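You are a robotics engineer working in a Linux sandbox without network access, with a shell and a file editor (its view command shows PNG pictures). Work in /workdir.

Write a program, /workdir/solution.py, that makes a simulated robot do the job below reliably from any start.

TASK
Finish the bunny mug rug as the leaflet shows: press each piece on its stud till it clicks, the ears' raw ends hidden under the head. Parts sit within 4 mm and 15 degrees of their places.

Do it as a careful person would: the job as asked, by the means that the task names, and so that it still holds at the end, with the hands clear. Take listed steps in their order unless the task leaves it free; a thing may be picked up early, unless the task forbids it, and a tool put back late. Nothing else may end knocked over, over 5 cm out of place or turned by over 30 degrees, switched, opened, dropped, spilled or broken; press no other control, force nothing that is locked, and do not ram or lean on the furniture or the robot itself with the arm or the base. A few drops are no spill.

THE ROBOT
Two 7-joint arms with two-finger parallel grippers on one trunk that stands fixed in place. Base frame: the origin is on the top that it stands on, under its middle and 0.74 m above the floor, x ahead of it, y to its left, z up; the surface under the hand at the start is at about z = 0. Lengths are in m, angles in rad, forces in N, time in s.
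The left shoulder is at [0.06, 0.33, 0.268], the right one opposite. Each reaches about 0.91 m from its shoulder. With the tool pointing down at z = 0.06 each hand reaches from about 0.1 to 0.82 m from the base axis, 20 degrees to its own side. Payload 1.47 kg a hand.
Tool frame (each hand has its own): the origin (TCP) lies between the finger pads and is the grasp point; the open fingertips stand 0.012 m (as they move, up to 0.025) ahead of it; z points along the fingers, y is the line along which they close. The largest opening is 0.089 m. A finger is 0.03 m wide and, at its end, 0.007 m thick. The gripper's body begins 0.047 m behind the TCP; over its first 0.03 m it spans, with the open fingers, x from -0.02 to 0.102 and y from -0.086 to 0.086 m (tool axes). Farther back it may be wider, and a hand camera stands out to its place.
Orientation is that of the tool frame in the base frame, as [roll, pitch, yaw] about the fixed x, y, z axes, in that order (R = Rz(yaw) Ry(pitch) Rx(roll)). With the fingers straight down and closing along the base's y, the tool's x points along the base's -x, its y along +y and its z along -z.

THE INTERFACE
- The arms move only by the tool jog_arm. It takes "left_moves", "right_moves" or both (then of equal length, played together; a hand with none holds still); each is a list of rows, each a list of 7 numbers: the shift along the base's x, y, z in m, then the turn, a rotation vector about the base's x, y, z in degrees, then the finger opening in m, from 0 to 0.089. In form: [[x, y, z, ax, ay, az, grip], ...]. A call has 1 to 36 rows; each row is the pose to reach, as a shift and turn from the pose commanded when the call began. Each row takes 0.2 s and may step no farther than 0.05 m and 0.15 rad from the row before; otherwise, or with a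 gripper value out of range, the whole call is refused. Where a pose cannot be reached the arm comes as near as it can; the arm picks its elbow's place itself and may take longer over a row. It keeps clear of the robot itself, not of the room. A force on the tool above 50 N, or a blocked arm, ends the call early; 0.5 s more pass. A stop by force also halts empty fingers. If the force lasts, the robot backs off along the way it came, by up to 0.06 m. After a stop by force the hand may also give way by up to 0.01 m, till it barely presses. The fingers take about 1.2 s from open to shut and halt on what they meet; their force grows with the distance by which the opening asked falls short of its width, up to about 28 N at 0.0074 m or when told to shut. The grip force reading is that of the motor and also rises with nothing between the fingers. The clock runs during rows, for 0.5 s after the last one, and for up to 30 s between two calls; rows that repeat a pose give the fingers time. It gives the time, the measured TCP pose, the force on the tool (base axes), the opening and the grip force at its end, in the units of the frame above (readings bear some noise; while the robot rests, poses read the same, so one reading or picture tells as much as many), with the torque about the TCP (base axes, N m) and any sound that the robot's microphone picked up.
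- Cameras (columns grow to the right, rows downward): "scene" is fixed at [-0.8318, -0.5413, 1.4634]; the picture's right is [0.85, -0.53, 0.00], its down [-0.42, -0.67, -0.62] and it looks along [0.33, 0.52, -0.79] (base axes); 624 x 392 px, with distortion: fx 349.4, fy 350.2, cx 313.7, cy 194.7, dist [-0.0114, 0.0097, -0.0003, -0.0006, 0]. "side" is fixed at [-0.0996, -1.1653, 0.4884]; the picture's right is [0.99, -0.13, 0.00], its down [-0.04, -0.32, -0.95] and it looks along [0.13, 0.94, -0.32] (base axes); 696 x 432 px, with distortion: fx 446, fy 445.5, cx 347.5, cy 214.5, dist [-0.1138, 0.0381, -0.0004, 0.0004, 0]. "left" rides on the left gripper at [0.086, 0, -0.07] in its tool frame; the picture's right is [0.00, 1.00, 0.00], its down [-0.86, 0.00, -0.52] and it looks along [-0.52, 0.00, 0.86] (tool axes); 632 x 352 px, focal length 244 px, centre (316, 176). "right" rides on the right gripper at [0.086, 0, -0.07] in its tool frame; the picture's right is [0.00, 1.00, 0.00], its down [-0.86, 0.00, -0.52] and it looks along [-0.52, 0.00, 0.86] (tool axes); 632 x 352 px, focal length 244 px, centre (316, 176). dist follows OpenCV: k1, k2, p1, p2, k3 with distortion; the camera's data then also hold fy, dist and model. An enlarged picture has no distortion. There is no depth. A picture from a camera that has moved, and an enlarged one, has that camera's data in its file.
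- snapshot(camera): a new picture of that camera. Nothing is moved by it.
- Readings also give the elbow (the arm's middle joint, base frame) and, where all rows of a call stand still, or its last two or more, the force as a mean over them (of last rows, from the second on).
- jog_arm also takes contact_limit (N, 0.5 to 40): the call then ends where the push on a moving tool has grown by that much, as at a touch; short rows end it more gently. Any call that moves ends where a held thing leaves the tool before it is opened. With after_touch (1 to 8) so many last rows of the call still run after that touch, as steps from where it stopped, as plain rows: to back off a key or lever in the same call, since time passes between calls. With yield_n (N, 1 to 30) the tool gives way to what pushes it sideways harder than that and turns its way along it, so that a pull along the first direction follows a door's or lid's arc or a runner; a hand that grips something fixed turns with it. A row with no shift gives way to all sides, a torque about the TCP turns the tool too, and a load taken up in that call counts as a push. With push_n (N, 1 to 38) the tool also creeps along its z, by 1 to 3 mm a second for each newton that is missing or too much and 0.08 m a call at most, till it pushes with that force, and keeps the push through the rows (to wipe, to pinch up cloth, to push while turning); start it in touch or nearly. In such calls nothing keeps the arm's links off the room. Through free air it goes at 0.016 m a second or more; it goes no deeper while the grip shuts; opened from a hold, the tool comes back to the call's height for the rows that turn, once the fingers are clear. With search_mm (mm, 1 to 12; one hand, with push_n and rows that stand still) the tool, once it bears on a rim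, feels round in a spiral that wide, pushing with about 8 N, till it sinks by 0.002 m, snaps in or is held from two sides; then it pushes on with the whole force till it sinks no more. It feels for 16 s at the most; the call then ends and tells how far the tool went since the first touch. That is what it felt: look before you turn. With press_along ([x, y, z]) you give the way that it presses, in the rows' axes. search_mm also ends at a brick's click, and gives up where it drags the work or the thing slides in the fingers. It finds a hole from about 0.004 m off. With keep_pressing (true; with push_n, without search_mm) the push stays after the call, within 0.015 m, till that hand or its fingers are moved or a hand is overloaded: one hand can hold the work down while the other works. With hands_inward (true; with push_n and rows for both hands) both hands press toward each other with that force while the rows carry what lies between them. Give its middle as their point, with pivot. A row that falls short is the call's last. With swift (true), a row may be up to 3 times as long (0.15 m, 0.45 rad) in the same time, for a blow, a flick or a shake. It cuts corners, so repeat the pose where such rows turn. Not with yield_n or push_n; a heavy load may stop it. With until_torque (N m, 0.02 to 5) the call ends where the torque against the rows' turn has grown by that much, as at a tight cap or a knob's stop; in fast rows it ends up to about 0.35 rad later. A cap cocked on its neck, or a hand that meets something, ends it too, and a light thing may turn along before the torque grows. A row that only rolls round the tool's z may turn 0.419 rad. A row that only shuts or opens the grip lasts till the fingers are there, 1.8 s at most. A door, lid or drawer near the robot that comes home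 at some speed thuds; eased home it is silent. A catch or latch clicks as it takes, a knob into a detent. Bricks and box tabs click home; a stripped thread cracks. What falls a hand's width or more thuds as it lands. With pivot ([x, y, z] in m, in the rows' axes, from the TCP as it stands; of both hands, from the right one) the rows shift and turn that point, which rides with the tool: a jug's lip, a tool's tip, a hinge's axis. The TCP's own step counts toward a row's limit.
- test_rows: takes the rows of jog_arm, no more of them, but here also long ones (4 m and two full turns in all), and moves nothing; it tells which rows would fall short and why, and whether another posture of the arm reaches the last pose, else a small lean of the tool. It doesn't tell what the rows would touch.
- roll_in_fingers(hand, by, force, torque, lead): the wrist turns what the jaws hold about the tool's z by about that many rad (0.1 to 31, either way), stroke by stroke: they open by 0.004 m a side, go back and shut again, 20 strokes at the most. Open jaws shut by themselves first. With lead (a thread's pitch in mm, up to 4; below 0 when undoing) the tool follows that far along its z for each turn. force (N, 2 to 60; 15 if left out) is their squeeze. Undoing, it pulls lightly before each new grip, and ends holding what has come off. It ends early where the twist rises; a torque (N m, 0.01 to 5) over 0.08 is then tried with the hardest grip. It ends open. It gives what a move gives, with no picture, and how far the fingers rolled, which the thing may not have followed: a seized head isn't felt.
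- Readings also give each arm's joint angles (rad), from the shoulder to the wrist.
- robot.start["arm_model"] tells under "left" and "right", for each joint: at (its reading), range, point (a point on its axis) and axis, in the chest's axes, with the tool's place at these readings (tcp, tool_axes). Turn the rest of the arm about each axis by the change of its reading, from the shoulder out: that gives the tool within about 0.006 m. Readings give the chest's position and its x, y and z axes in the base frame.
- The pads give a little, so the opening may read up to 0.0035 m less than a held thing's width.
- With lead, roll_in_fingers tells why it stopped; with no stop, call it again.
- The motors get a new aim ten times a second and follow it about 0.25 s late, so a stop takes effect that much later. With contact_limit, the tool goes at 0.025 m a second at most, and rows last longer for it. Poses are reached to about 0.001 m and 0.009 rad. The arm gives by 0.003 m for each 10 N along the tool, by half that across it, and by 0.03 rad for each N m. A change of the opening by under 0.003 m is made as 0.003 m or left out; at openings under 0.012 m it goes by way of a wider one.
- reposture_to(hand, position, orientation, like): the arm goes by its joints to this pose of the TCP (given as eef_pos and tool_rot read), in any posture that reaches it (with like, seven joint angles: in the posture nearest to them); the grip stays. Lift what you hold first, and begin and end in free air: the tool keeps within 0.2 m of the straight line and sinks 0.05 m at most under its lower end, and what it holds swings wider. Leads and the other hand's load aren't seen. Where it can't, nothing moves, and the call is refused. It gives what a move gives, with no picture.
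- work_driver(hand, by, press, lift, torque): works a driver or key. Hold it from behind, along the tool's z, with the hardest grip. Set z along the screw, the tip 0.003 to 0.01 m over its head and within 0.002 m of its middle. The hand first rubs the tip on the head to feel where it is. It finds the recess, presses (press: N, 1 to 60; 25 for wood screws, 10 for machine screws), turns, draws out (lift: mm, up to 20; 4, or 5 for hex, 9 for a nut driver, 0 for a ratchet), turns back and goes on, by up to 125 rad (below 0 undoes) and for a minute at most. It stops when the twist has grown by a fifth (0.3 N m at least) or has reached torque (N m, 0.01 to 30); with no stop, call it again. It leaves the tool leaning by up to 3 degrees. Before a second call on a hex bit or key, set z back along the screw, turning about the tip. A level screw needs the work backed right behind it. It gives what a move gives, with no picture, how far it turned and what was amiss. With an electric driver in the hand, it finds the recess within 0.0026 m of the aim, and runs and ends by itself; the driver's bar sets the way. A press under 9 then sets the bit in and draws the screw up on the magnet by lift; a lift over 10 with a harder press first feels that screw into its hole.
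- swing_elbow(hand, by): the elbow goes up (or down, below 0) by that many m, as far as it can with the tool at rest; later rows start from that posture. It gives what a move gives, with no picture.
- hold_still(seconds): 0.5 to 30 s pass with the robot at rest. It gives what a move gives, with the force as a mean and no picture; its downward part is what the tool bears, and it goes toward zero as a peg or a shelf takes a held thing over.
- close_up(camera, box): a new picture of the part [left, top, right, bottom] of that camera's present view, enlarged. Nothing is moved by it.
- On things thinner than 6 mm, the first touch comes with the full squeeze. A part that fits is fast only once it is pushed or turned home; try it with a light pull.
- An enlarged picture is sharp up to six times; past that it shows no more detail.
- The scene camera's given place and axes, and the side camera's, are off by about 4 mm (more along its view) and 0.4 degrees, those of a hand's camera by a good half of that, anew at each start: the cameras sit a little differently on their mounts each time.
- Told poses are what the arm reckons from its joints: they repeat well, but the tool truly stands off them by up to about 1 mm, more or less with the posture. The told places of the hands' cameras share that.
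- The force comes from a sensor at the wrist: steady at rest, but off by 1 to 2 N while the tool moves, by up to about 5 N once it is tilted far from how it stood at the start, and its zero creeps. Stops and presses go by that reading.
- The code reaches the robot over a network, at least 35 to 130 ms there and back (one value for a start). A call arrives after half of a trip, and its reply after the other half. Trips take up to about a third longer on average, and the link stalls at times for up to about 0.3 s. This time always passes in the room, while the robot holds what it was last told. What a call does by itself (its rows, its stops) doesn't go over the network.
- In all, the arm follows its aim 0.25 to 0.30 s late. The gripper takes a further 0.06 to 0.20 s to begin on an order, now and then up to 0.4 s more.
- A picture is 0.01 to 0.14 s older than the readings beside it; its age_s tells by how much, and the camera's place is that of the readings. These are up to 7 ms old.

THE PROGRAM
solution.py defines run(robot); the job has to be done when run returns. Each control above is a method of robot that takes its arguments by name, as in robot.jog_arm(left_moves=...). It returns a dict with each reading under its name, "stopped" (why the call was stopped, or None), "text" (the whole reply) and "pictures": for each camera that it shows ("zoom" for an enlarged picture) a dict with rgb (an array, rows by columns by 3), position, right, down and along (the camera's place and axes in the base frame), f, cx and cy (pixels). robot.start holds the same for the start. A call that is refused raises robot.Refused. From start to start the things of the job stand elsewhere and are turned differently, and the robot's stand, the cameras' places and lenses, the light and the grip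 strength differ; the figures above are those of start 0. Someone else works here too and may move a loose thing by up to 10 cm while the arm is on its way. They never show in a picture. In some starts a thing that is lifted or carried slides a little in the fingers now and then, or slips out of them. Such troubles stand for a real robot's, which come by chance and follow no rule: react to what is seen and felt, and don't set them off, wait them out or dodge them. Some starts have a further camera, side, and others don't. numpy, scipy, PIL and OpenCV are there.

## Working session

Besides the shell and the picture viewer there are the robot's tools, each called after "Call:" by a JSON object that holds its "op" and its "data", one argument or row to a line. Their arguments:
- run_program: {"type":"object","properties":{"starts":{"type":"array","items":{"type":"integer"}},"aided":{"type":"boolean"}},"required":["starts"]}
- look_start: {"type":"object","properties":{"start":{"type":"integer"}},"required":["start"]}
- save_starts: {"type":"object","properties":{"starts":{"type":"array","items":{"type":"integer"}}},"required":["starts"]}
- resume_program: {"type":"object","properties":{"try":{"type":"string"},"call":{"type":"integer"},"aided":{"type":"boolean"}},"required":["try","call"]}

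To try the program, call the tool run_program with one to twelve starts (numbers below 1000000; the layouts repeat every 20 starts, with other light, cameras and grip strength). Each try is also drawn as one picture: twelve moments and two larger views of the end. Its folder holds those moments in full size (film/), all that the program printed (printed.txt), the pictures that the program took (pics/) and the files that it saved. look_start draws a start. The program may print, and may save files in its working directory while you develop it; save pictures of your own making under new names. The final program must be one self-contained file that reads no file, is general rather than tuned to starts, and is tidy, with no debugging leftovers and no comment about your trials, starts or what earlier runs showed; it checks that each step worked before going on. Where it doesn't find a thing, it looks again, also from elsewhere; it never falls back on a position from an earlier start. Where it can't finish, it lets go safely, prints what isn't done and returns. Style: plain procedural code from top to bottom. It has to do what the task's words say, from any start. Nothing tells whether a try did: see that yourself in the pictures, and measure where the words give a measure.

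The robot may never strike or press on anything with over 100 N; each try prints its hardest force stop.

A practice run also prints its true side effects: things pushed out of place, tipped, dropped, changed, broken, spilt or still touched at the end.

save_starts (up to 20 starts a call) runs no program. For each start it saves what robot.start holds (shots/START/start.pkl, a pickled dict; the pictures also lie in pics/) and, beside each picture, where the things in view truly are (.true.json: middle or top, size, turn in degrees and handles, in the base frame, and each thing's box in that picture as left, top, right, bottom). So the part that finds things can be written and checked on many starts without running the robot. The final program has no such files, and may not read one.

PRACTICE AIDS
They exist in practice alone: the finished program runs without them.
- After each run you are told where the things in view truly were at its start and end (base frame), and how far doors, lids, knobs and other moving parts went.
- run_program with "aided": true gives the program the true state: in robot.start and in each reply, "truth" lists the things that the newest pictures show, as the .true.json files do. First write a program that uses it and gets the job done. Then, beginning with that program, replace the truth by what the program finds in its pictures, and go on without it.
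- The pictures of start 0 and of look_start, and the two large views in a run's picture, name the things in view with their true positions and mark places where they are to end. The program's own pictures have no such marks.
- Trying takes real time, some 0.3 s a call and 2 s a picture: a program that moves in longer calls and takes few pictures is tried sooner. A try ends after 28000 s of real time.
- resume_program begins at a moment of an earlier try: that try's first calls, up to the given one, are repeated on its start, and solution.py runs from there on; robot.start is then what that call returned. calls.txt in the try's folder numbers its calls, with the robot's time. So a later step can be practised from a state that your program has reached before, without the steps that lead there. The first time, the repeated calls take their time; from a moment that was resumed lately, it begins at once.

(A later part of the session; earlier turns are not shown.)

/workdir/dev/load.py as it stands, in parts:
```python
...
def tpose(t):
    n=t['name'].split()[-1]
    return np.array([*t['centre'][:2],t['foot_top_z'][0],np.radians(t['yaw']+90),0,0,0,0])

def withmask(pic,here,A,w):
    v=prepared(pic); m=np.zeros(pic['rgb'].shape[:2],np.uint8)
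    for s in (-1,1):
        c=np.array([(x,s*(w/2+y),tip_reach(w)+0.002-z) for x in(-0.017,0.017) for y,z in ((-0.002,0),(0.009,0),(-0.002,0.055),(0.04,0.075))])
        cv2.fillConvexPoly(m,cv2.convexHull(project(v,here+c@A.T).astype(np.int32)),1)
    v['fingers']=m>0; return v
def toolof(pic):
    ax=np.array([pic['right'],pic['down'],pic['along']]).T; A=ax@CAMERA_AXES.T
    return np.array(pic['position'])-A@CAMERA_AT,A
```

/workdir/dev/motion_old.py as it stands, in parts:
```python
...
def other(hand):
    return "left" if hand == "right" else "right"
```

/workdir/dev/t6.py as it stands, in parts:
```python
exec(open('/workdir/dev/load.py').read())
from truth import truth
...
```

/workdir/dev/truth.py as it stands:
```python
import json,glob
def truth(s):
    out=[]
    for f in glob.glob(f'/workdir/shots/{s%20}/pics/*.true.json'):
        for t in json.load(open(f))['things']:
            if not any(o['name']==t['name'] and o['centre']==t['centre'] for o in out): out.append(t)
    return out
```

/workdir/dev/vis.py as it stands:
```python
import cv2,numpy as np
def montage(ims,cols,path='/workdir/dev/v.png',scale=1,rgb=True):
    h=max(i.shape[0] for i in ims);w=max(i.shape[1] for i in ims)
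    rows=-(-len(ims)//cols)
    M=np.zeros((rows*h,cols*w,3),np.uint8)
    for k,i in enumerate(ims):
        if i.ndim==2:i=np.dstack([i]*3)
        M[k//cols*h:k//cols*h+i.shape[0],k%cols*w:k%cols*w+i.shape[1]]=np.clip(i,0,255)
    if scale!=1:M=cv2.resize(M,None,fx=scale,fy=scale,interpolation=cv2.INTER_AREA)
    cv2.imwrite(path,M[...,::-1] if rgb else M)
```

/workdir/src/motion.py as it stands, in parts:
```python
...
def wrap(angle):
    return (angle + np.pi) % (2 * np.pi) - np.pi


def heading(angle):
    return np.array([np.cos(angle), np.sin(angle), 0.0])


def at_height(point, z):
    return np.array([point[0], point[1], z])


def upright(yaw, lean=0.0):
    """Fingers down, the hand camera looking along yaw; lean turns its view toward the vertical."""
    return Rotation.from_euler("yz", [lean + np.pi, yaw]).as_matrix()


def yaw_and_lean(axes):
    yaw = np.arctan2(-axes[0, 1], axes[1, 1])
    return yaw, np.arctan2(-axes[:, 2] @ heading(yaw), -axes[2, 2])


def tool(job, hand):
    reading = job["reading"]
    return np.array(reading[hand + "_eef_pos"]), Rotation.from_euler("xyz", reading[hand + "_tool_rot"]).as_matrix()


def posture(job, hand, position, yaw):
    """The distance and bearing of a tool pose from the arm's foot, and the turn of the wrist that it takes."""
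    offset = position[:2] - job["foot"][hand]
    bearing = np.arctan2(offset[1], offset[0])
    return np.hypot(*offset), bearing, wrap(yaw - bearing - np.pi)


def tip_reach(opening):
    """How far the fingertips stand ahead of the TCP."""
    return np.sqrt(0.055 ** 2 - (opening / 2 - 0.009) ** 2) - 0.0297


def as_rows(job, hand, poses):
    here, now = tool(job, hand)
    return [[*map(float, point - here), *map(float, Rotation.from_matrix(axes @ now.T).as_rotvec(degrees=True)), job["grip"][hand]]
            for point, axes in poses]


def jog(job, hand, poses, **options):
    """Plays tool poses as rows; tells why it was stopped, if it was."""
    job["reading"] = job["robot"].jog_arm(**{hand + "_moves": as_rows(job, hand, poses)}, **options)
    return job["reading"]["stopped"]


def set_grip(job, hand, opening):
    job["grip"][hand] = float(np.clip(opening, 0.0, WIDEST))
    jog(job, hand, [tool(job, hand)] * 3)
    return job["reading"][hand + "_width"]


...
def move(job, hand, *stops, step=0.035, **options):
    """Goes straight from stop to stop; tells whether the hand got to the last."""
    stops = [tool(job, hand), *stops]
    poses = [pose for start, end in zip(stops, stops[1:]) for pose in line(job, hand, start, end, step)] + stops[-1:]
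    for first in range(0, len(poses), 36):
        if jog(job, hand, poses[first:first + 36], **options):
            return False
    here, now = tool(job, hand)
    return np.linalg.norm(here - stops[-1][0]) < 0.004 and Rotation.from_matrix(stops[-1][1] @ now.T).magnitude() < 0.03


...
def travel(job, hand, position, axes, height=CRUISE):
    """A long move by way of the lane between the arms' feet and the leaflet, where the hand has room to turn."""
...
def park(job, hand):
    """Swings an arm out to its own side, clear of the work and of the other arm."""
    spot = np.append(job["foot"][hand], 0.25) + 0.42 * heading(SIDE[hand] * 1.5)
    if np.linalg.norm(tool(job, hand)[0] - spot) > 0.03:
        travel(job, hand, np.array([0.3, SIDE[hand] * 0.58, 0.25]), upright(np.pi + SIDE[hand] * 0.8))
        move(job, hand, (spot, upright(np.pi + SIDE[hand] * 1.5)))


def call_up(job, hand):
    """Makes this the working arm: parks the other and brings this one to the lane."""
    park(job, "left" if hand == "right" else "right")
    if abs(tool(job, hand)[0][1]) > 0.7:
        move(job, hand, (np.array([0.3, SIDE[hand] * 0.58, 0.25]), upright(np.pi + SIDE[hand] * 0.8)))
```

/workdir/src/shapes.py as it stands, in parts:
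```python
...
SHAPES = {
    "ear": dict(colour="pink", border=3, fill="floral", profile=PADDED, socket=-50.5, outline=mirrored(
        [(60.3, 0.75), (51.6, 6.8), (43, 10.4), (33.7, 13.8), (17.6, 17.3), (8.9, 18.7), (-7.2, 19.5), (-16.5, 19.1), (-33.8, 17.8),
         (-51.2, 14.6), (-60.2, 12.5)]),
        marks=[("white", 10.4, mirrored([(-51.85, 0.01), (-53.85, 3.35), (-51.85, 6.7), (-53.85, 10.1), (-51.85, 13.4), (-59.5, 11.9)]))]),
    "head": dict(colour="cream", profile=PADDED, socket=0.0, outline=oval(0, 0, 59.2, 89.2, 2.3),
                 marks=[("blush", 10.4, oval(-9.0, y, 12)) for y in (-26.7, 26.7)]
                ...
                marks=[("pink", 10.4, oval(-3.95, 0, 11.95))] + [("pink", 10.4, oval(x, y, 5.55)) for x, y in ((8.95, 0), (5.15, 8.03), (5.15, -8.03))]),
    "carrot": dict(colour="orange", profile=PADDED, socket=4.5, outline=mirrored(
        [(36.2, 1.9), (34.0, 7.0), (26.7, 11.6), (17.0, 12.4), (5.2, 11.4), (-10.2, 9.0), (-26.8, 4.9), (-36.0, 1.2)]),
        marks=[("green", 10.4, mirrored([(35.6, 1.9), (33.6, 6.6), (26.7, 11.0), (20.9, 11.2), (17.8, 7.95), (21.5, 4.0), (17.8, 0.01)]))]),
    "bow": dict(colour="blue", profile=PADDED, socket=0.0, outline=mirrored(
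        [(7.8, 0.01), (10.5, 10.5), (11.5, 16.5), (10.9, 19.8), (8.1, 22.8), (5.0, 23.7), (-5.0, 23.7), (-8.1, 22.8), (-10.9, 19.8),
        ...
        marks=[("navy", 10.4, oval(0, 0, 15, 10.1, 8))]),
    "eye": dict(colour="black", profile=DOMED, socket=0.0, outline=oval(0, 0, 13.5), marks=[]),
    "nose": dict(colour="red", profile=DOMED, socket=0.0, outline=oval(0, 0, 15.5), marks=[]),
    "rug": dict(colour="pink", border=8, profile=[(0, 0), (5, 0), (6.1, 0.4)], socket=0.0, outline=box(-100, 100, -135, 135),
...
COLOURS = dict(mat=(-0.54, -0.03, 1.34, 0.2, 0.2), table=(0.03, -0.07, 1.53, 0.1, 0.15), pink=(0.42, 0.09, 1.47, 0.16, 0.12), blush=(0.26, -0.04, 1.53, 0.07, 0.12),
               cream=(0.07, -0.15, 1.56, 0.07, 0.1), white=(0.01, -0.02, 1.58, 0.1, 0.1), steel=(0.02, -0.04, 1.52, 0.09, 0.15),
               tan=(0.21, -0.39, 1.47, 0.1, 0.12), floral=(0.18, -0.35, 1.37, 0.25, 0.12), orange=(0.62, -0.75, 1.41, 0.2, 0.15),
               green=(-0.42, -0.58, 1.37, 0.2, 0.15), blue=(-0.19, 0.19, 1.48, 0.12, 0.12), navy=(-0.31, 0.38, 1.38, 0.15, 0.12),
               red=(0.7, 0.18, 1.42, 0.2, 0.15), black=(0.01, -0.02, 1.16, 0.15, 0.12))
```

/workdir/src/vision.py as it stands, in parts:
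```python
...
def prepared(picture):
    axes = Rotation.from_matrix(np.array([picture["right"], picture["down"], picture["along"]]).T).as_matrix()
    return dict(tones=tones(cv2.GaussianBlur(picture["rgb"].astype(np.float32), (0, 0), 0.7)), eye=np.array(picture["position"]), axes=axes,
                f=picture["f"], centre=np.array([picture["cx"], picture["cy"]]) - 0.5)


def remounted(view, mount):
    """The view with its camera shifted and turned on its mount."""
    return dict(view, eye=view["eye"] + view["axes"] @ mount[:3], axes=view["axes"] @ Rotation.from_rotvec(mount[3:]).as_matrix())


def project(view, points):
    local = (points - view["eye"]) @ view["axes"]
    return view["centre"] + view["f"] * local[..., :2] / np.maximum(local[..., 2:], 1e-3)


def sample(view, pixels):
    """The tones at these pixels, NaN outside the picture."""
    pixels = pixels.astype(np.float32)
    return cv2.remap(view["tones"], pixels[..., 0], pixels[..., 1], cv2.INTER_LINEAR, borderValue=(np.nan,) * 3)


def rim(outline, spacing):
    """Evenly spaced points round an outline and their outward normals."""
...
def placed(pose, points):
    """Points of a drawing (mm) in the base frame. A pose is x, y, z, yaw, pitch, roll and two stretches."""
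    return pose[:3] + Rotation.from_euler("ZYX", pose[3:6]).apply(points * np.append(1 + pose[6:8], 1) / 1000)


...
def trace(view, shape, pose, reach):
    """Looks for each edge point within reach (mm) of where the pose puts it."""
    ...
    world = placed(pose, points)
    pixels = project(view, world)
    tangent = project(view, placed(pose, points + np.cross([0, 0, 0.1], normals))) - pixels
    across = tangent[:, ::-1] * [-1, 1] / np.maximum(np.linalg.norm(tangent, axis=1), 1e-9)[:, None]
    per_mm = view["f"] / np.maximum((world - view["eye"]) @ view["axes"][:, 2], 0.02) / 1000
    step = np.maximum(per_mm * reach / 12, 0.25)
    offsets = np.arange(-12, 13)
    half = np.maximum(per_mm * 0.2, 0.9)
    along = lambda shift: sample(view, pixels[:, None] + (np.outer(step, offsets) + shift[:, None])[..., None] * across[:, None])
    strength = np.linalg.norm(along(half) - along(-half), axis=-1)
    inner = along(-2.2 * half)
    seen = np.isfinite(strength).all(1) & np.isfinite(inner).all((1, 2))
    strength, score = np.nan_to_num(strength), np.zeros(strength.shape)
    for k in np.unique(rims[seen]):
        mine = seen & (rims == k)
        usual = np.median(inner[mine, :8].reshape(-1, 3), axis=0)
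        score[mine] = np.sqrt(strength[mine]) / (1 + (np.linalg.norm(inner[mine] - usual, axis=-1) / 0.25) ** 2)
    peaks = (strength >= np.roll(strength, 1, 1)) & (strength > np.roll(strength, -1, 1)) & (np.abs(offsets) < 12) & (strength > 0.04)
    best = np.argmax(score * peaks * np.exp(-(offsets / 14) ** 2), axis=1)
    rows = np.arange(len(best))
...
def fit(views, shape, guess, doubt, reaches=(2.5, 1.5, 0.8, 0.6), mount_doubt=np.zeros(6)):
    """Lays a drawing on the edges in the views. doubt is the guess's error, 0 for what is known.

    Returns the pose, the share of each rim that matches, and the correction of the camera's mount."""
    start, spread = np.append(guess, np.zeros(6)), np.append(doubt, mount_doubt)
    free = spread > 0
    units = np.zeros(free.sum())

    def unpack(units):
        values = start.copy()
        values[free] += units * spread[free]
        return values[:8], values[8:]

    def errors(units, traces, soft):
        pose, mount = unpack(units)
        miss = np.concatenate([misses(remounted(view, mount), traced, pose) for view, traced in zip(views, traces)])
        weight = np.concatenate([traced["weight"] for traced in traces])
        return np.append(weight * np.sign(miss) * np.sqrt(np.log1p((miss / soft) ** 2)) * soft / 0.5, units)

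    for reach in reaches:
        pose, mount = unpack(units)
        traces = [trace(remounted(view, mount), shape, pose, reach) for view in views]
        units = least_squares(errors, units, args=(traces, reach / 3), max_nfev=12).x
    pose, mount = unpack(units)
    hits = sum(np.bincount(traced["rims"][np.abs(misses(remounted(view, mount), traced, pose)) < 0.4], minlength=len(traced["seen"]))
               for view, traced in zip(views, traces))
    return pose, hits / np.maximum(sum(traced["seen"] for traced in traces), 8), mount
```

```bash
cd /workdir; cp -r src src_old1; python3 - <<'E'
s=open('/workdir/src/vision.py').read()
s=s.replace('''def sample(view, pixels):
    """The tones at these pixels, NaN outside the picture."""
    pixels = pixels.astype(np.float32)
    return cv2.remap(view["tones"], pixels[..., 0], pixels[..., 1], cv2.INTER_LINEAR, borderValue=(np.nan,) * 3)
''','''def sample(image, pixels):
    """The image at these pixels, NaN outside it."""
    pixels = pixels.astype(np.float32)
    return cv2.remap(image, pixels[..., 0], pixels[..., 1], cv2.INTER_LINEAR, borderValue=(np.nan,) * 3)


def look(job, hand, aim=None, span=None):
    """A view from a hand's camera; given an aim, an enlargement that is span high there."""
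    if aim is None:
        reply = job["robot"].snapshot(camera=hand)
    else:
        here, axes = tool(job, hand)
        lens = job["robot"].start["pictures"][hand]
        whole = np.array(lens["rgb"].shape[1::-1])
        local = ((aim - here) @ axes - CAMERA_AT) @ CAMERA_AXES
        size = whole / np.clip(whole[1] / lens["f"] * local[2] / span, 1, 6)
        corner = np.clip(whole / 2 + lens["f"] * local[:2] / local[2] - size / 2, 0, whole - size)
        reply = job["robot"].close_up(camera=hand, box=[int(value) for value in (*corner, *(corner + size))])
    job["reading"] = {**job["reading"], **reply}
    view = remounted(prepared(reply["pictures"][hand if aim is None else "zoom"]), job["mount"].get(hand, np.zeros(6)))
    return dict(view, fingers=finger_mask(view, *tool(job, hand), job["reading"][hand + "_width"]))


def finger_mask(view, here, axes, opening):
    mask = np.zeros(view["tones"].shape[:2], np.float32)
    for side in (-1, 1):
        finger = np.array([(x, side * (opening / 2 + out), tip_reach(opening) - back)
                           for x in (-0.016, 0.016) for out, back in ((0, 0), (0.008, 0), (0, 0.055), (0.04, 0.075))])
        cv2.fillConvexPoly(mask, cv2.convexHull(project(view, here + finger @ axes.T).astype(np.int32)), 1)
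    return mask
''')
s=s.replace('along = lambda shift: sample(view, pixels','along = lambda shift: sample(view["tones"], pixels')
s=s.replace('seen = np.isfinite(strength).all(1) & np.isfinite(inner).all((1, 2))','seen = np.isfinite(strength).all(1) & np.isfinite(inner).all((1, 2)) & (sample(view["fingers"], pixels[None])[0] == 0)')
s=s.replace("    return pose, hits / np.maximum(sum(traced[\"seen\"] for traced in traces), 8), mount","    return pose, hits / np.maximum(sum(traced[\"seen\"] for traced in traces), 8), mount")
open('/workdir/src/vision.py','w').write(s)

s=open('/workdir/src/motion.py').read()
s=s.replace('''def jog(job, hand, poses, **options):
    """Plays tool poses as rows; tells why it was stopped, if it was."""
    job["reading"] = job["robot"].jog_arm(**{hand + "_moves": as_rows(job, hand, poses)}, **options)
    return job["reading"]["stopped"]
''','''def jog(job, hand, shifts, **options):
    """Plays shifts as rows and counts the clicks that are heard; tells why it was stopped, if it was."""
    rows = [[*map(float, shift), job["grip"][hand]] for shift in shifts]
    job["reading"] = job["robot"].jog_arm(**{hand + "_moves": rows}, **options)
    job["clicks"] += any("heard" in line and "snap" in line for line in job["reading"]["text"].splitlines())
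    return job["reading"]["stopped"]
''')
s=s.replace('''def as_rows(job, hand, poses):
    here, now = tool(job, hand)
    return [[*map(float, point - here), *map(float, Rotation.from_matrix(axes @ now.T).as_rotvec(degrees=True)), job["grip"][hand]]
            for point, axes in poses]
''','''def shift_to(job, hand, position, axes):
    here, now = tool(job, hand)
    return np.append(position - here, Rotation.from_matrix(axes @ now.T).as_rotvec(degrees=True))
''')
s=s.replace('''    jog(job, hand, [tool(job, hand)] * 3)
    return job["reading"][hand + "_width"]
''','''    jog(job, hand, np.zeros((3, 6)))
''')
s=s.replace('if jog(job, hand, poses[first:first + 36], **options):','if jog(job, hand, [shift_to(job, hand, *pose) for pose in poses[first:first + 36]], **options):')
s=s.replace('''    here, now = tool(job, hand)
    return np.linalg.norm(here - stops[-1][0]) < 0.004 and Rotation.from_matrix(stops[-1][1] @ now.T).magnitude() < 0.03
''','''    left = shift_to(job, hand, *stops[-1])
    return np.linalg.norm(left[:3]) < 0.004 and np.linalg.norm(left[3:]) < 2
''')
s=s.replace('''    if abs(tool(job, hand)[0][1]) > 0.7:''','''    job["hand"] = hand
    if abs(tool(job, hand)[0][1]) > 0.7:''')
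open('/workdir/src/motion.py','w').write(s)

s=open('/workdir/src/shapes.py').read()
s=s.replace('"bow": dict(colour="blue",','"bow": dict(colour="blue", symmetry=2,').replace('dict(colour="black",','dict(colour="black", symmetry=12,').replace('dict(colour="red",','dict(colour="red", symmetry=12,')
s+='''
# The leaflet's steps. A stud is given on the drawing of what bears it. The fingers take a piece at grip, turned by turn or half a
# turn more, their tips lift above its underside, where they have room beside the pieces that are there before it.
# They press it at press from its socket, spread that far.
STEP = dict(on="rug", grip=(0, 0), turn=0.0, lift=0.0025, press=0.0, spread=0.0)
STEPS = [dict(STEP, name="left ear", kind="ear", stud=(4.1, 82.8, 6.1), grip=(41, 0), press=2.0),
         dict(STEP, name="right ear", kind="ear", stud=(4.1, 41.0, 6.1), grip=(41, 0), press=2.0),
         dict(STEP, name="head", kind="head", stud=(-27.8, 61.9, 16.4), turn=np.pi / 2, spread=0.03),
         dict(STEP, name="nose", kind="nose", on="head", stud=(-7.05, 0, 10.4), grip=(-7, 0), press=-5.0),
         dict(STEP, name="left eye", kind="eye", on="head", stud=(7.85, 18.85, 10.4), grip=(0, 7), turn=np.pi / 2),
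         dict(STEP, name="right eye", kind="eye", on="head", stud=(7.85, -18.85, 10.4), grip=(0, -7), turn=np.pi / 2),
         dict(STEP, name="left paw", kind="paw", stud=(-75.6, 107.7, 6.1), grip=(-3, 0)),
         dict(STEP, name="right paw", kind="paw", stud=(-75.6, 16.1, 6.1), grip=(-3, 0)),
         dict(STEP, name="carrot", kind="carrot", stud=(34.9, -11.9, 6.1), grip=(12, 0)),
         dict(STEP, name="bow", kind="bow", stud=(-75.6, 61.9, 6.1), grip=(-3, 0), lift=0.006, press=-4.0)]
'''
open('/workdir/src/shapes.py','w').write(s)
E
cat > src/head0.py <<'E'
from itertools import product

import cv2
import numpy as np
from scipy.optimize import least_squares
from scipy.spatial.transform import Rotation

SIDE = {"left": 1, "right": -1}
WIDEST = 0.089
CRUISE, HOVER, CARRY = 0.11, 0.09, 0.075
SQUEEZE = 0.010
MAT_TOP = 0.003
CELL = 0.0015
FIELD = np.array([0.06, -0.76]), np.array([0.62, 1.42])
CAMERA_AT = np.array([0.086, 0.0, -0.07])
CAMERA_AXES = np.array([[0, 1, 0], [-0.8567, 0, -0.5158], [-0.5158, 0, 0.8567]]).T
E
cat > src/find.py <<'E'


# ---------------------------------------------------------------- finding things

def plan_view(views, corner, size, height):
    """The tones of a level as seen from above, each cell from the view that stands nearest to it."""
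    cells = np.stack(np.meshgrid(*(np.arange(count) for count in np.ceil(size / CELL)), indexing="ij"), -1)
    level = np.dstack([corner + CELL * cells, np.full(cells.shape[:2], height)])
    plan, nearest = np.full(level.shape, np.nan, np.float32), np.full(level.shape[:2], np.inf)
    for view in views:
        pixels = project(view, level)
        mat = view["tones"][(view["tones"][..., 0] < -0.35) & (np.abs(view["tones"][..., 1]) < 0.25)]
        cast = np.median(mat, axis=0) - COLOURS["mat"][:3] if len(mat) > 20000 else 0.0
        distance = np.linalg.norm(level - view["eye"], axis=-1)
        better = (sample(cv2.dilate(view["fingers"], np.ones((13, 13))), pixels) == 0) & (distance < nearest)
        plan[better], nearest[better] = sample(view["tones"], pixels)[better] - cast, distance[better]
    return plan


def likeness(plan, colour):
    """How well each cell has that colour, from 0 to 1; a little for cells that are out of sight."""
    *usual, hue_spread, light_spread = COLOURS[colour]
    distance = np.linalg.norm((plan - usual) / [hue_spread, hue_spread, light_spread], axis=-1)
    return np.nan_to_num(np.exp(-0.5 * distance ** 2), nan=0.25).astype(np.float32)


def stencils(shape, stretch):
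    """A drawing as a mask of cells for each of its colours; under None, the ground round it."""
    half = int((np.linalg.norm(shape["outline"], axis=1).max() + 8) / (1000 * CELL))

    def filled(outline):
        corners = np.round(16 * (4 * ((outline * (1 + stretch))[:, ::-1] / (1000 * CELL) + half) + 1.5)).astype(np.int32)
        return cv2.fillPoly(np.zeros((8 * half + 4,) * 2, np.uint8), [corners], 1, shift=4)

    inside = filled(shape["outline"])
    depth = (cv2.distanceTransform(inside, cv2.DIST_L2, 5) - cv2.distanceTransform(1 - inside, cv2.DIST_L2, 5)) * 250 * CELL
    parts = {None: (depth < -3) & (depth > -7), shape["colour"]: (depth > 0) & (depth < shape.get("border", np.inf))}
    if "fill" in shape:
        parts[shape["fill"]] = depth > shape["border"]
    for colour, _, outline in shape["marks"]:
        mark = filled(outline) > 0
        parts = {other: part & ~mark for other, part in parts.items()}
        parts[colour] = parts.get(colour, False) | mark
    return {colour: cv2.resize(part.astype(np.float32), (2 * half + 1,) * 2, interpolation=cv2.INTER_AREA) for colour, part in parts.items()}


def candidates(plan, corner, kind, count, stretch=np.zeros(2)):
    """The places (x, y, yaw) at which a drawing's colours match the plan view best, each with its score."""
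    shape = SHAPES[kind]
    parts = stencils(shape, stretch)
    maps = {colour: likeness(plan, colour) for colour in parts if colour}
    maps[None] = np.max([likeness(plan, colour) for colour in ("mat", "table", "tan")], axis=0)
    half = len(parts[None]) // 2
    best, best_yaw = np.zeros(plan.shape[:2]), np.zeros(plan.shape[:2])
    for yaw in np.linspace(0, 360, min(4 * (half // 2 + 3), 144) if shape["marks"] else 1, endpoint=False):
        score = np.ones(plan.shape[:2], np.float32)
        for colour, part in parts.items():
            turned = cv2.warpAffine(part, cv2.getRotationMatrix2D((half, half), yaw, 1), part.shape)
            score *= np.maximum(cv2.filter2D(maps[colour], -1, turned / turned.sum(), borderType=cv2.BORDER_CONSTANT), 0)
        best_yaw[score > best], best = yaw, np.maximum(best, score)
    found = []
    for _ in range(count):
        cell = np.unravel_index(np.argmax(best), best.shape)
        found.append((best[cell] ** (1 / len(parts)), np.array([*(corner + CELL * np.array(cell)), np.radians(best_yaw[cell])])))
        cv2.circle(best, (int(cell[1]), int(cell[0])), int(0.7 * half), 0, -1)
    return found


def locate(job, hand, kind, guess, doubt):
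    """Takes a close look for a piece near where it is thought to be; gives its pose, or None."""
    shape = SHAPES[kind]
    span = np.ptp(shape["outline"], axis=0).max() / 1000 + 0.04
    view = look(job, hand, guess[:3] + [0, 0, 0.008], span)
    corner = guess[:2] - span / 2 - 0.01
    (score, (x, y, yaw)), = candidates(plan_view([view], corner, np.full(2, span + 0.02), guess[2] + 0.01), corner, kind, 1, guess[6:])
    symmetry = shape.get("symmetry", 1)
    turn = wrap((yaw - guess[3]) * symmetry) / symmetry if shape["marks"] else 0.0
    pose, match, _ = fit([view], shape, np.array([x, y, guess[2], guess[3] + turn, *guess[4:]]),
                         np.array([0.003, 0.003, doubt[0], 0.08 * bool(shape["marks"]), *doubt[1:]]), (3, 2, 1.2, 0.8, 0.6))
    return pose if score > 0.4 and match[0] > 0.45 else None


def outline_of(kind, pose):
    return placed(pose, np.pad(rim(SHAPES[kind]["outline"], 3)[0], ((0, 0), (0, 1))))[:, :2]


def depth_in(outline, point):
    """How far a point lies inside an outline; below 0 outside it."""
    return cv2.pointPolygonTest((outline * 1000).astype(np.float32), (1000 * float(point[0]), 1000 * float(point[1])), True) / 1000


def top_of(kind, pose):
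    return pose[2] + SHAPES[kind]["profile"][-1][0] / 1000


def flat_pose(x, y, z, yaw):
    return np.array([x, y, z, yaw, 0, 0, 0, 0], float)


def seat(job, step, base=None):
    """The pose that a step's piece is to have, on the base as it was seen or else as the rug's place implies."""
    if base is None:
        base = job["rug"] if step["on"] == "rug" else seat(job, next(other for other in STEPS if other["kind"] == step["on"]))
    return flat_pose(*placed(base, np.array(step["stud"]) - [SHAPES[step["kind"]]["socket"], 0, 0]), base[3])


def assembly(job):
    return [("rug", job["rug"])] + [(step["kind"], seat(job, step)) for step in job["done"]]


def lying_at(job, x, y, yaw):
    """The pose of a loose piece that lies there on the table, the mat or the work."""
    heights = [top_of(kind, pose) for kind, pose in assembly(job) if depth_in(outline_of(kind, pose), (x, y)) > 0]
    return flat_pose(x, y, max(heights + [MAT_TOP if depth_in(job["mat"], (x, y)) > 0 else 0.0]), yaw)


def survey(job):
    """Looks the table over from above, from other places each time, and lists the mat, the rug and the loose pieces."""
    views, again = [], job["surveys"]
    job["surveys"] += 1
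    for hand in sorted(SIDE, key=lambda hand: hand != job["hand"]):
        call_up(job, hand)
        job["grip"][hand] = WIDEST
        axes = upright(SIDE[hand] * (-1) ** again * np.pi / 2, 0.35)
        for y in SIDE[hand] * np.array([0.11, 0.33, 0.55]) - 0.05 + 0.05 * (again % 3 - 1) * bool(again):
            eye = np.array([0.36, y, 0.32]) + 0.03 * heading(yaw_and_lean(axes)[0])
            travel(job, hand, eye - axes @ CAMERA_AT, axes)
            views.append(look(job, hand, eye + 0.32 * axes @ CAMERA_AXES @ [0, -0.19, 1], 0.34))
    corner, size = FIELD
    mat = cv2.morphologyEx((likeness(plan_view(views, corner, size, MAT_TOP), "mat") > 0.4).astype(np.uint8), cv2.MORPH_OPEN, np.ones((7, 7)))
    if mat.sum() * CELL ** 2 < 0.05:
        return False
    job["mat"] = corner + CELL * cv2.boxPoints(cv2.minAreaRect(np.argwhere(mat).astype(np.float32)))
    job["leaflet"] = job["mat"][:, 0].max() + 0.01
    plan = plan_view(views, corner, size, 0.012)
    plan[int((job["leaflet"] + 0.03 - corner[0]) / CELL):] = np.nan
    (score, (x, y, yaw)), = candidates(plan, corner, "rug", 1)
    if score < 0.35:
        return False
    job["rug"] = fit(views, SHAPES["rug"], flat_pose(x, y, MAT_TOP, yaw), np.array([0.005, 0.005, 0, 0.03, 0, 0, 0, 0]), (6, 4, 2))[0]
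    job["loose"] = []
    for kind in {step["kind"] for step in STEPS if step not in job["done"]}:
        taken = [pose[:2] for other, pose in assembly(job) if other == kind]
        wanted = sum(step["kind"] == kind for step in STEPS) - len(taken)
        found = [place for score, place in candidates(plan, corner, kind, 6) if score > 0.4
                 and all(np.hypot(*(place[:2] - spot)) > 0.02 for spot in taken)]
        found.sort(key=lambda place: sum(other == kind and np.hypot(*(place[:2] - spot)) < 0.015 for other, spot in job["mistaken"]))
        job["loose"] += [dict(kind=kind, pose=lying_at(job, *place)) for place in found[:wanted]]
    return True


def calibrate(job, hand):
    """Finds how a hand's camera sits on its mount, from four sides of the rug."""
    views, middle = [], at_height(job["rug"], 0.009)
    for yaw, lean in ((SIDE[hand] * np.pi / 2, 0.3), (np.pi, 0.0), (-SIDE[hand] * np.pi / 2, 0.3), (0.0, 0.0)):
        axes = upright(yaw, lean)
        travel(job, hand, middle + [0, 0, 0.19] - (0.08 - 0.2 * lean) * heading(yaw) - axes @ CAMERA_AT, axes)
        views.append(look(job, hand, middle, 0.24))
    rug, match, mount = fit(views, SHAPES["rug"], job["rug"], np.array([0.005, 0.005, 0.0002, 0.02, 0, 0, 0, 0]),
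                            (6, 3, 1.5, 0.8, 0.8), np.repeat([0.003, 0.005], 3))
    if match[0] > 0.7:
        job["rug"], job["mount"][hand] = rug, mount
    return hand in job["mount"]
E
cat > src/plan.py <<'E'


# ---------------------------------------------------------------- choosing grasps

def room_map(job, piece, height):
    """For each cell of the table, the distance to the nearest thing other than this piece that stands above that height."""
    corner, size = FIELD
    free = np.ones(np.ceil(size / CELL).astype(int), np.uint8)
    for kind, pose in assembly(job) + [(other["kind"], other["pose"]) for other in job["loose"] if other is not piece]:
        if top_of(kind, pose) > height:
            cv2.fillPoly(free, [np.round((outline_of(kind, pose) - corner)[:, ::-1] / CELL).astype(np.int32)], 0)
    return cv2.distanceTransform(free, cv2.DIST_L2, 5) * CELL


def room_at(room, points):
    cells = np.clip(np.round((points[..., :2] - FIELD[0]) / CELL).astype(int), 0, np.array(room.shape) - 1)
    return room[cells[..., 0], cells[..., 1]]


def strain(job, hand, position, axes, opening):
    """Grows as a tool pose nears the limits of the arm, the robot's own posts or the leaflet; endless beyond them."""
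    distance, _, wrist = posture(job, hand, position, yaw_and_lean(axes)[0])
    body = position + np.array([(x, side * y, -0.047) for side in (-1, 0, 1) for x, y in ((-0.02, 0.042 + opening / 2), (0.11, 0.04))]) @ axes.T
    margins = np.array([0.68 - distance, (2.7 - abs(wrist)) / 10,
                        np.hypot(*((position - 0.25 * axes[:, 2])[:2] - job["foot"][hand])) - 0.185,
                        min(np.hypot(*(body[:, :2] - post).T).min() for post in (*job["foot"].values(), (0, 0))) - 0.10,
                        min(np.hypot(*(position[:2] - foot)) for other, foot in job["foot"].items() if other != hand) - 0.18,
                        job["leaflet"] - 0.012 - (body[:, 0] - 0.72 * body[:, 2]).max()])
    return np.exp(-margins / 0.03).sum() if margins.min() > 0 else np.inf


def grasp_at(hand, kind, pose, grip, turn, lift, lean=0.0):
    """The grasp of a piece at a point of its drawing; leaning fingers take it near their lower corner."""
    across = heading(turn + np.pi / 2)[:2]
    outline = rim(SHAPES[kind]["outline"], 1)[0] - grip
    between = outline[np.abs(outline @ heading(turn)[:2]) < 15] @ across
    width = np.ptp(between) / 1000
    point = placed(pose, np.append(grip + across * (between.max() + between.min()) / 2, 0))
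    axes = upright(pose[3] + turn, lean)
    position = at_height(point, pose[2] + lift) - axes @ [-0.012 * np.sign(lean), 0, tip_reach(width - 0.003)]
    return dict(hand=hand, pose=pose, position=position, axes=axes, width=width, opening=width + 0.010,
                hover=at_height(position + (pose[:3] - point) / 2, pose[2] + HOVER))


def grasp_cost(job, grasp):
    hand, axes = grasp["hand"], grasp["axes"]
    turn = np.linalg.norm(shift_to(job, hand, grasp["position"], axes)[3:])
    failures = sum(other["hand"] == hand and np.linalg.norm(other["position"] - grasp["position"]) < 0.02
                   and np.trace(other["axes"].T @ axes) > 2.95 for other in job["failed"])
    return (max(strain(job, hand, grasp[spot], axes, grasp["opening"]) for spot in ("position", "hover"))
            + 0.3 * (hand != job["hand"] or turn > 10) + 0.2 * (hand != job["hand"]) + 5 * failures)


def finger_room(room, grasp):
    tips = np.array([(x, side * (grasp["opening"] / 2 + out), tip_reach(grasp["opening"]))
                     for x in np.linspace(-0.015, 0.015, 7) for side in (-1, 1) for out in (0, 0.007)])
    return room_at(room, grasp["position"] + tips @ grasp["axes"].T)


def fitting_grasp(job, step, pose, room):
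    """The best grasp with which a piece can go straight onto its stud, if it lies flat and there is one."""
    kind, options = step["kind"], []
    if depth_in(job["mat"], pose) < 0.008 or room_at(room, outline_of(kind, pose)).min() == 0:
        return None
    symmetry = SHAPES[kind].get("symmetry", 1)
    for hand, flip in product(SIDE, (0, np.pi)):
        end = grasp_at(hand, kind, seat(job, step), step["grip"], step["turn"] + flip, step["lift"])
        end_cost = strain(job, hand, end["position"], end["axes"], end["opening"]) + 0.6 * (kind == "ear" and flip > 0)
        for spin in np.arange(symmetry) * 2 * np.pi / symmetry:
            grasp = grasp_at(hand, kind, flat_pose(*pose[:2], MAT_TOP, pose[3] + spin), step["grip"], step["turn"] + flip, step["lift"])
            if finger_room(room, grasp).min() > 0.002:
                options.append((grasp_cost(job, grasp) + end_cost, grasp))
    cost, grasp = min(options, key=lambda option: option[0], default=(np.inf, None))
    return dict(grasp, fits=True) if cost < 5 else None


def any_grasp(job, piece, room):
    """The best grasp for moving a piece to a handier place."""
    kind, pose, options = piece["kind"], flat_pose(*piece["pose"][:4]), []
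    reach = max(SHAPES[kind]["outline"][:, 0].max() - 11, 0) // 24
    tall = room_map(job, piece, 0.028)
    for along, turn in product(24 * np.arange(-reach, reach + 1), np.radians(np.arange(0, 360, 15))):
        for hand, lean in product(SIDE, (0.0, -0.26, -0.42, 0.35)):
            grasp = grasp_at(hand, kind, pose, (along, 0), turn, 0.003, lean)
            excess = grasp["width"] - np.ptp(SHAPES[kind]["outline"], axis=0).min() / 1000
            heel = grasp["position"] + np.array([(x, y, -0.047) for x in (0.07, 0.11) for y in (-0.04, 0, 0.04)]) @ grasp["axes"].T
            if excess < 0.018 and (lean >= 0 or room_at(tall, heel).min() > 0.02):
                crowding = np.maximum(1 - finger_room(room, grasp) / 0.004, 0).mean()
                options.append((grasp_cost(job, grasp) + 60 * max(excess, 0) + 2 * abs(lean) + abs(along) / 100 + 20 * crowding, grasp))
    cost, grasp = min(options, key=lambda option: option[0])
    return dict(grasp, fits=False) if np.isfinite(cost) else None


def choose_grasp(job, step, piece):
    room = room_map(job, piece, piece["pose"][2] + 0.002)
    return fitting_grasp(job, step, piece["pose"], room) or any_grasp(job, piece, room)


def free_spot(job, step, piece, hand):
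    """A tool pose that lays the held piece on free mat near by, if possible so that it can be fitted from there."""
    here, now = tool(job, hand)
    pose, room, lean = carried(job, hand), room_map(job, piece, MAT_TOP), yaw_and_lean(now)[1]
    opening = job["reading"][hand + "_width"] + 0.012
    drop = (now @ [-0.015 * np.sign(lean), 0, tip_reach(opening - 0.012)])[2]
    low, high = job["mat"].min(0) + 0.03, job["mat"].max(0) - 0.03
    spots = np.array(list(product(*(np.arange(low[k], high[k], 0.015) for k in (0, 1)))))
    options = []
    for turn in np.radians(np.arange(-150, 181, 30)):
        clearance = room_at(room, spots[:, None] + outline_of(piece["kind"], flat_pose(0, 0, 0, pose[3] + turn))).min(1)
        cost = np.hypot(*(spots - pose[:2]).T) + 0.02 * abs(turn) + 30 * np.maximum(0.025 - clearance, 0)
        options += [(cost[k], spots[k], turn) for k in np.flatnonzero(clearance > 0.008)]
    reachable = []
    for _, spot, turn in sorted(options, key=lambda option: option[0]):
        axes = Rotation.from_euler("z", turn).as_matrix() @ now
        position = at_height(np.append(spot, 0) - axes @ now.T @ (pose[:3] - here), MAT_TOP + 0.0005 - drop)
        if strain(job, hand, position, axes, opening) < 0.8:
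            reachable.append((position, axes))
            grasp = fitting_grasp(job, step, flat_pose(*spot, MAT_TOP, pose[3] + turn), room)
            if grasp and grasp_cost(job, grasp) < 1.2:
                return position, axes
            if len(reachable) > 300:
                break
    return reachable[0] if reachable else (at_height(here, MAT_TOP - drop), now)
E
cat > src/work.py <<'E'


# ---------------------------------------------------------------- handling the pieces

def keep_in_hand(job, hand, pose):
    here, axes = tool(job, hand)
    job["hold"] = (pose[:3] - here) @ axes, axes.T @ Rotation.from_euler("ZYX", pose[3:6]).as_matrix(), pose[6:]


def carried(job, hand):
    here, axes = tool(job, hand)
    offset, turn, stretch = job["hold"]
    return np.concatenate([here + axes @ offset, Rotation.from_matrix(axes @ turn).as_euler("ZYX"), stretch])


def holding(job, hand):
    return job["hold"] is not None and job["reading"][hand + "_width"] > job["grip"][hand] + 0.0012


def socket_of(kind, pose):
    return placed(pose, np.array([SHAPES[kind]["socket"], 0, 0]))


def lower(job, hand, position, axes, step, limit):
    """Goes down till the tool touches something or is there."""
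    for _ in range(3):
        before = tool(job, hand)[0][2]
        if move(job, hand, (position, axes), step=step, contact_limit=limit) or before - tool(job, hand)[0][2] < 0.001:
            break
        if job["reading"][hand + "_wrist_force"][2] - job["idle"] > 1.0:
            break


def let_go(job, hand, opening):
    set_grip(job, hand, opening)
    job["hold"] = None
    here, axes = tool(job, hand)
    move(job, hand, (here + [0, 0, 0.015], axes), step=0.005)


def approach(job, step, piece):
    """Hovers over a piece and looks at it, till the grasp that suits it best is the one at hand."""
    seen_from = None
    for _ in range(6):
        grasp = choose_grasp(job, step, piece)
        if grasp is None:
            return None
        hand = grasp["hand"]
        way = shift_to(job, hand, grasp["hover"], grasp["axes"])
        if hand == seen_from and np.linalg.norm(way[:3]) < 0.02 and np.linalg.norm(way[3:]) < 20:
            return grasp
        call_up(job, hand)
        if hand not in job["mount"] and not calibrate(job, hand):
            return None
        job["grip"][hand] = min(grasp["opening"] + 0.012, WIDEST)
        if not travel(job, hand, grasp["hover"], grasp["axes"], HOVER):
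            job["failed"].append(grasp)
            continue
        pose = locate(job, hand, piece["kind"], piece["pose"], (0.001, 0.08, 0.08, 0, 0))
        if pose is None:
            job["mistaken"].append((piece["kind"], piece["pose"][:2]))
            return None
        piece["pose"], seen_from = lying_at(job, *pose[[0, 1, 3]]), hand
    return None


def pick(job, piece, grasp):
    """Takes a piece up; tells whether it is in the fingers."""
    hand, position, axes = grasp["hand"], grasp["position"], grasp["axes"]
    job["grip"][hand] = min(grasp["opening"], WIDEST)
    move(job, hand, (at_height(position, grasp["hover"][2]), axes), (position + [0, 0, 0.035], axes))
    job["idle"] = job["reading"][hand + "_wrist_force"][2]
    lower(job, hand, position, axes, 0.004, 4)
    short = shift_to(job, hand, position, axes)[:3]
    if np.hypot(*short[:2]) < 0.003 and -short[2] < (0.002 if grasp["fits"] else 0.01):
        set_grip(job, hand, grasp["width"] - SQUEEZE)
        squash = min((job["reading"][hand + "_width"] + 0.0005) / grasp["width"] - 1, 0) * SHAPES[piece["kind"]].get("soft", False)
        keep_in_hand(job, hand, np.append(grasp["pose"][:6], squash * (Rotation.from_euler("z", -grasp["pose"][3]).apply(axes[:, 1])[:2]) ** 2))
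    move(job, hand, (position + [0, 0, 0.015], axes), step=0.005)
    move(job, hand, (at_height(position, max(position[2] + 0.02, CARRY)), axes))
    if not holding(job, hand):
        job["failed"].append(grasp)
    return holding(job, hand)


def see_held(job, hand, kind):
    """Looks at how the piece sits in the fingers now."""
    give = 0.03 * SHAPES[kind].get("soft", False)
    pose = locate(job, hand, kind, carried(job, hand), (0.0003, 0.02, 0.01, give, give)) if holding(job, hand) else None
    if pose is not None:
        keep_in_hand(job, hand, pose)
    return pose is not None


def see_seat(job, hand, step):
    """Looks at what bears a step's stud; gives the pose that the piece is to have, or None."""
    if step["on"] == "rug":
        base, match, _ = fit([look(job, hand)], SHAPES["rug"], flat_pose(*job["rug"][:4]),
                             np.array([0.004, 0.004, 0.001, 0.03, 0.003, 0.003, 0, 0]), (6, 3, 1.5, 0.8))
        if match[0] < 0.55:
            return None
        job["rug"] = base
    else:
        guess = seat(job, next(other for other in STEPS if other["kind"] == step["on"]))
        base = locate(job, hand, step["on"], guess, (0.001, 0.02, 0.02, 0, 0))
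        if base is None:
            return None
    return seat(job, step, base)


def over_seat(job, hand, kind, target):
    """The tool pose that brings the held piece to that pose, socket on stud."""
    here, now = tool(job, hand)
    pose = carried(job, hand)
    axes = upright(yaw_and_lean(now)[0] + wrap(target[3] - pose[3]))
    return socket_of(kind, target) - axes @ now.T @ (socket_of(kind, pose) - here), axes


def put_down(job, step, piece, hand):
    """Lays the held piece on a free spot of the mat."""
    position, axes = free_spot(job, step, piece, hand)
    travel(job, hand, position + [0, 0, 0.03], axes, CARRY)
    job["idle"] = job["reading"][hand + "_wrist_force"][2]
    lower(job, hand, position, axes, 0.003, 3)
    piece["pose"] = lying_at(job, *carried(job, hand)[[0, 1, 3]])
    let_go(job, hand, job["grip"][hand] + SQUEEZE + 0.010)


def set_on_stud(job, step, piece, grasp):
    """Carries the piece over its stud, lines it up by sight and lets it down; tells whether it got that far."""
    hand, kind = grasp["hand"], step["kind"]
    position, axes = over_seat(job, hand, kind, seat(job, step))
    if not travel(job, hand, at_height(position, CARRY), axes, CARRY):
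        job["failed"].append(grasp)
        return False
    for height in (0.013, 0.007):
        target = see_seat(job, hand, step)
        if target is None or not see_held(job, hand, kind):
            return False
        position, axes = over_seat(job, hand, kind, target)
        if not move(job, hand, (at_height(position, tool(job, hand)[0][2]), axes), (position + [0, 0, height], axes), step=0.01):
            return False
    job["idle"] = job["reading"][hand + "_wrist_force"][2]
    lower(job, hand, at_height(position, target[2] + 0.0005 + tip_reach(job["reading"][hand + "_width"])), axes, 0.002, 3)
    let_go(job, hand, grasp["width"] + 0.004)
    piece["pose"] = target
    return True


def press(job, hand, position, axes):
    """Pushes down step by step, keeping to the spot, till a click or a firm push; then eases off the way that it came."""
    clicks, pushed = job["clicks"], np.zeros(6)
    while job["clicks"] == clicks and job["reading"][hand + "_wrist_force"][2] - job["idle"] < 34 and pushed[2] > -0.03:
        shift = shift_to(job, hand, at_height(position, tool(job, hand)[0][2] - 0.0025), axes)
        pushed += shift
        if jog(job, hand, [shift / 2, shift, shift]):
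            break
    jog(job, hand, [-pushed * share for share in (0.25, 0.5, 0.75, 1.0)] + [[0, 0, rise, 0, 0, 0] - pushed for rise in (0.003, 0.01, 0.02)])


def press_home(job, step, piece, hand):
    """Checks that the piece sits on its stud, the right way round, and presses it with the fingertips; tells whether it clicked."""
    kind, (here, axes), clicks = step["kind"], tool(job, hand), job["clicks"]
    job["grip"][hand] = min(job["grip"][hand] + 0.02, WIDEST)
    move(job, hand, (at_height(here, piece["pose"][2] + 0.07), axes), (at_height((here + piece["pose"][:3]) / 2, piece["pose"][2] + 0.07), axes))
    target = see_seat(job, hand, step)
    pose = locate(job, hand, kind, piece["pose"] + [0, 0, 0.001, 0, 0, 0, 0, 0], (0.0005, 0.03, 0.03, 0, 0))
    if target is None or pose is None:
        return False
    piece["pose"] = lying_at(job, *pose[[0, 1, 3]])
    twist = abs(wrap(pose[3] - target[3]))
    if np.hypot(*(socket_of(kind, pose) - socket_of(kind, target))[:2]) > 0.0025 or twist > (0.05 if kind == "ear" else 0.15):
        return False
    spot = placed(target, np.array([SHAPES[kind]["socket"] + step["press"], 0, 0]))
    position = at_height(spot, top_of(kind, target) + tip_reach(step["spread"]))
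    set_grip(job, hand, step["spread"])
    move(job, hand, (at_height(position, tool(job, hand)[0][2]), axes), (position + [0, 0, 0.009], axes))
    job["idle"] = job["reading"][hand + "_wrist_force"][2]
    lower(job, hand, position - [0, 0, 0.002], axes, 0.002, 3)
    if job["clicks"] == clicks:
        press(job, hand, position, axes)
    return job["clicks"] > clicks


def try_step(job, step):
    """One go at a step. Tells whether the list of where things lie can still be trusted."""
    pieces = [piece for piece in job["loose"] if piece["kind"] == step["kind"]]
    if not pieces:
        return False
    piece = min(pieces, key=lambda piece: np.hypot(*(piece["pose"] - seat(job, step))[:2]))
    grasp = approach(job, step, piece)
    if grasp is None or not pick(job, piece, grasp):
        return False
    hand, clicks = grasp["hand"], job["clicks"]
    if grasp["fits"] and set_on_stud(job, step, piece, grasp):
        if job["clicks"] > clicks or press_home(job, step, piece, hand):
            job["loose"] = [other for other in job["loose"] if other is not piece]
            job["done"].append(step)
        return step in job["done"]
    if not holding(job, hand):
        return False
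    see_held(job, hand, step["kind"])
    put_down(job, step, piece, hand)
    return not grasp["fits"]


def run(robot):
    job = dict(robot=robot, reading=robot.start, hand="left", grip=dict.fromkeys(SIDE, WIDEST), hold=None, clicks=0, mount={},
               foot={hand: np.array(robot.start["arm_model"][hand]["point"][0][:2]) for hand in SIDE},
               leaflet=0.5, surveys=0, loose=[], done=[], failed=[], mistaken=[])
    known = False
    for step in STEPS:
        for _ in range(10):
            if step not in job["done"]:
                job["hold"] = None
                known = (known or survey(job)) and try_step(job, step)
        if step not in job["done"]:
            break
    park(job, job["hand"])
    missing = [step["name"] for step in STEPS if step not in job["done"]]
    print("Not done: " + ", ".join(missing) if missing else "Every piece has clicked onto its stud.")
E
python3 - <<'E'
s=open('/workdir/src/shapes.py').read()
s=s.replace('dict(colour="cream",','dict(colour="cream", soft=True,').replace('dict(colour="orange",','dict(colour="orange", soft=True,')
open('/workdir/src/shapes.py','w').write(s)
s=open('/workdir/dev/load.py').read()
s=s.replace("'find')","'find','plan','work')")
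s=s[:s.index('def withmask')]+'''def withmask(pic,here,A,w,mount=np.zeros(6)):
    v=remounted(prepared(pic),mount); v['fingers']=finger_mask(v,here,A,w); return v
'''+s[s.index('def toolof'):]
open('/workdir/dev/load.py','w').write(s)
E
cat > dev/t8.py <<'E'
exec(open('/workdir/dev/load.py').read())
from truth import truth
def mkjob(s):
    st=pickle.load(open(f'shots/{s}/start.pkl','rb')); T=truth(s)
    job=dict(reading=st,hand='right',foot={h:np.array(st['arm_model'][h]['point'][0][:2]) for h in SIDE},done=[],failed=[],mistaken=[])
    job['rug']=tpose([t for t in T if 'rug' in t['name']][0]); c=np.array([t for t in T if t['name'].endswith('mat')][0]['centre'][:2])
    job['mat']=c+np.array([[1,1],[1,-1],[-1,-1],[-1,1]])*[.185,.38]; job['leaflet']=c[0]+.195
    job['loose']=[dict(kind=t['name'].split()[-1],pose=lying_at(job,*tpose(t)[[0,1,3]])) for t in T if t['name'].split()[-1] in SHAPES and 'rug' not in t['name']]
    return job
if __name__=='__main__':
  for s in range(20):
    job=mkjob(s); out=[];t0=time.time()
    for step in STEPS:
        P=[p for p in job['loose'] if p['kind']==step['kind']]
        if P:
            p=min(P,key=lambda p:np.hypot(*(p['pose']-seat(job,step))[:2])); g=choose_grasp(job,step,p)
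            if g is None: out.append(f"NONE {p['kind']}")
            else:
                job['hand']=g['hand']; y,l=yaw_and_lean(g['axes']); r,_,w=posture(job,g['hand'],g['position'],y)
                out.append(g['hand'][0] if g['fits'] else f"[{p['kind']} {g['hand'][0]} r{r:.3f} w{np.degrees(w):.0f} l{l:.2f} W{g['width']*1000:.0f}]")
            job['loose']=[o for o in job['loose'] if o is not p]
        job['done'].append(step)
    print(s,*out,f'{time.time()-t0:.1f}s')
E
python3 dev/t8.py
```

```text
0 l r r r [eye r r0.282 w-76 l-0.00 W13] r r r [carrot r r0.402 w23 l-0.00 W24] r 0.3s
1 l [ear r r0.175 w-101 l0.35 W39] r r [eye r r0.120 w1 l-0.42 W14] l [paw l r0.481 w84 l-0.00 W30] r r 0.5s
2 r r l r r [paw l r0.489 w-55 l-0.00 W32] r r [bow r r0.371 w15 l-0.00 W22] 0.2s
3 r r r r r r r [paw r r0.224 w66 l-0.00 W30] r [bow l r0.459 w-111 l-0.00 W22] 0.2s
4 r [ear r r0.209 w-37 l-0.26 W38] r r r r r r r l 0.3s
5 r [ear l r0.350 w-8 l-0.00 W39] [head l r0.164 w-101 l0.35 W59] r r r r r [carrot r r0.152 w16 l-0.42 W24] l 0.6s
6 l r l l l l r [carrot r r0.273 w-101 l-0.00 W24] l 0.2s
7 r r r r r r l [paw r r0.351 w-95 l-0.00 W30] [carrot r r0.223 w37 l-0.00 W24] l 0.3s
8 [ear l r0.420 w-7 l-0.00 W39] r l r r r l [paw l r0.535 w103 l-0.00 W30] [carrot r r0.213 w-37 l-0.00 W19] [bow l r0.154 w-3 l-0.42 W22] 0.6s
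9 l r l r r [eye r r0.171 w-4 l-0.26 W13] r [paw l r0.470 w-73 l-0.00 W33] r [bow r r0.558 w147 l-0.00 W22] 0.3s
10 l r r [nose r r0.148 w-1 l-0.42 W15] r r [paw r r0.552 w102 l-0.00 W30] r r l 0.3s
11 r r l [nose r r0.137 w1 l-0.42 W15] l l r r r 0.1s
12 r r [head r r0.402 w-55 l-0.00 W59] r r [eye r r0.296 w-5 l-0.00 W14] l [paw r r0.238 w-85 l-0.00 W30] r l 0.3s
13 l r r r r l [paw r r0.153 w16 l-0.42 W30] [carrot r r0.158 w17 l-0.26 W24] l 0.3s
14 [ear r r0.264 w-3 l-0.00 W39] r l r r r l r r l 0.4s
15 [ear l r0.404 w2 l-0.00 W37] r l l r [eye r r0.336 w-64 l-0.00 W14] l l l l 0.4s
16 r r l l l r r [carrot r r0.180 w-40 l-0.26 W24] l 0.2s
17 r [ear r r0.430 w-5 l-0.00 W38] l r r r l [paw r r0.165 w-14 l-0.26 W33] r [bow l r0.294 w-74 l-0.00 W22] 0.5s
18 l l l r l l [carrot l r0.483 w51 l-0.00 W24] [bow l r0.476 w-115 l-0.00 W22] 0.3s
19 l l l l l r l l r l 0.1s
```

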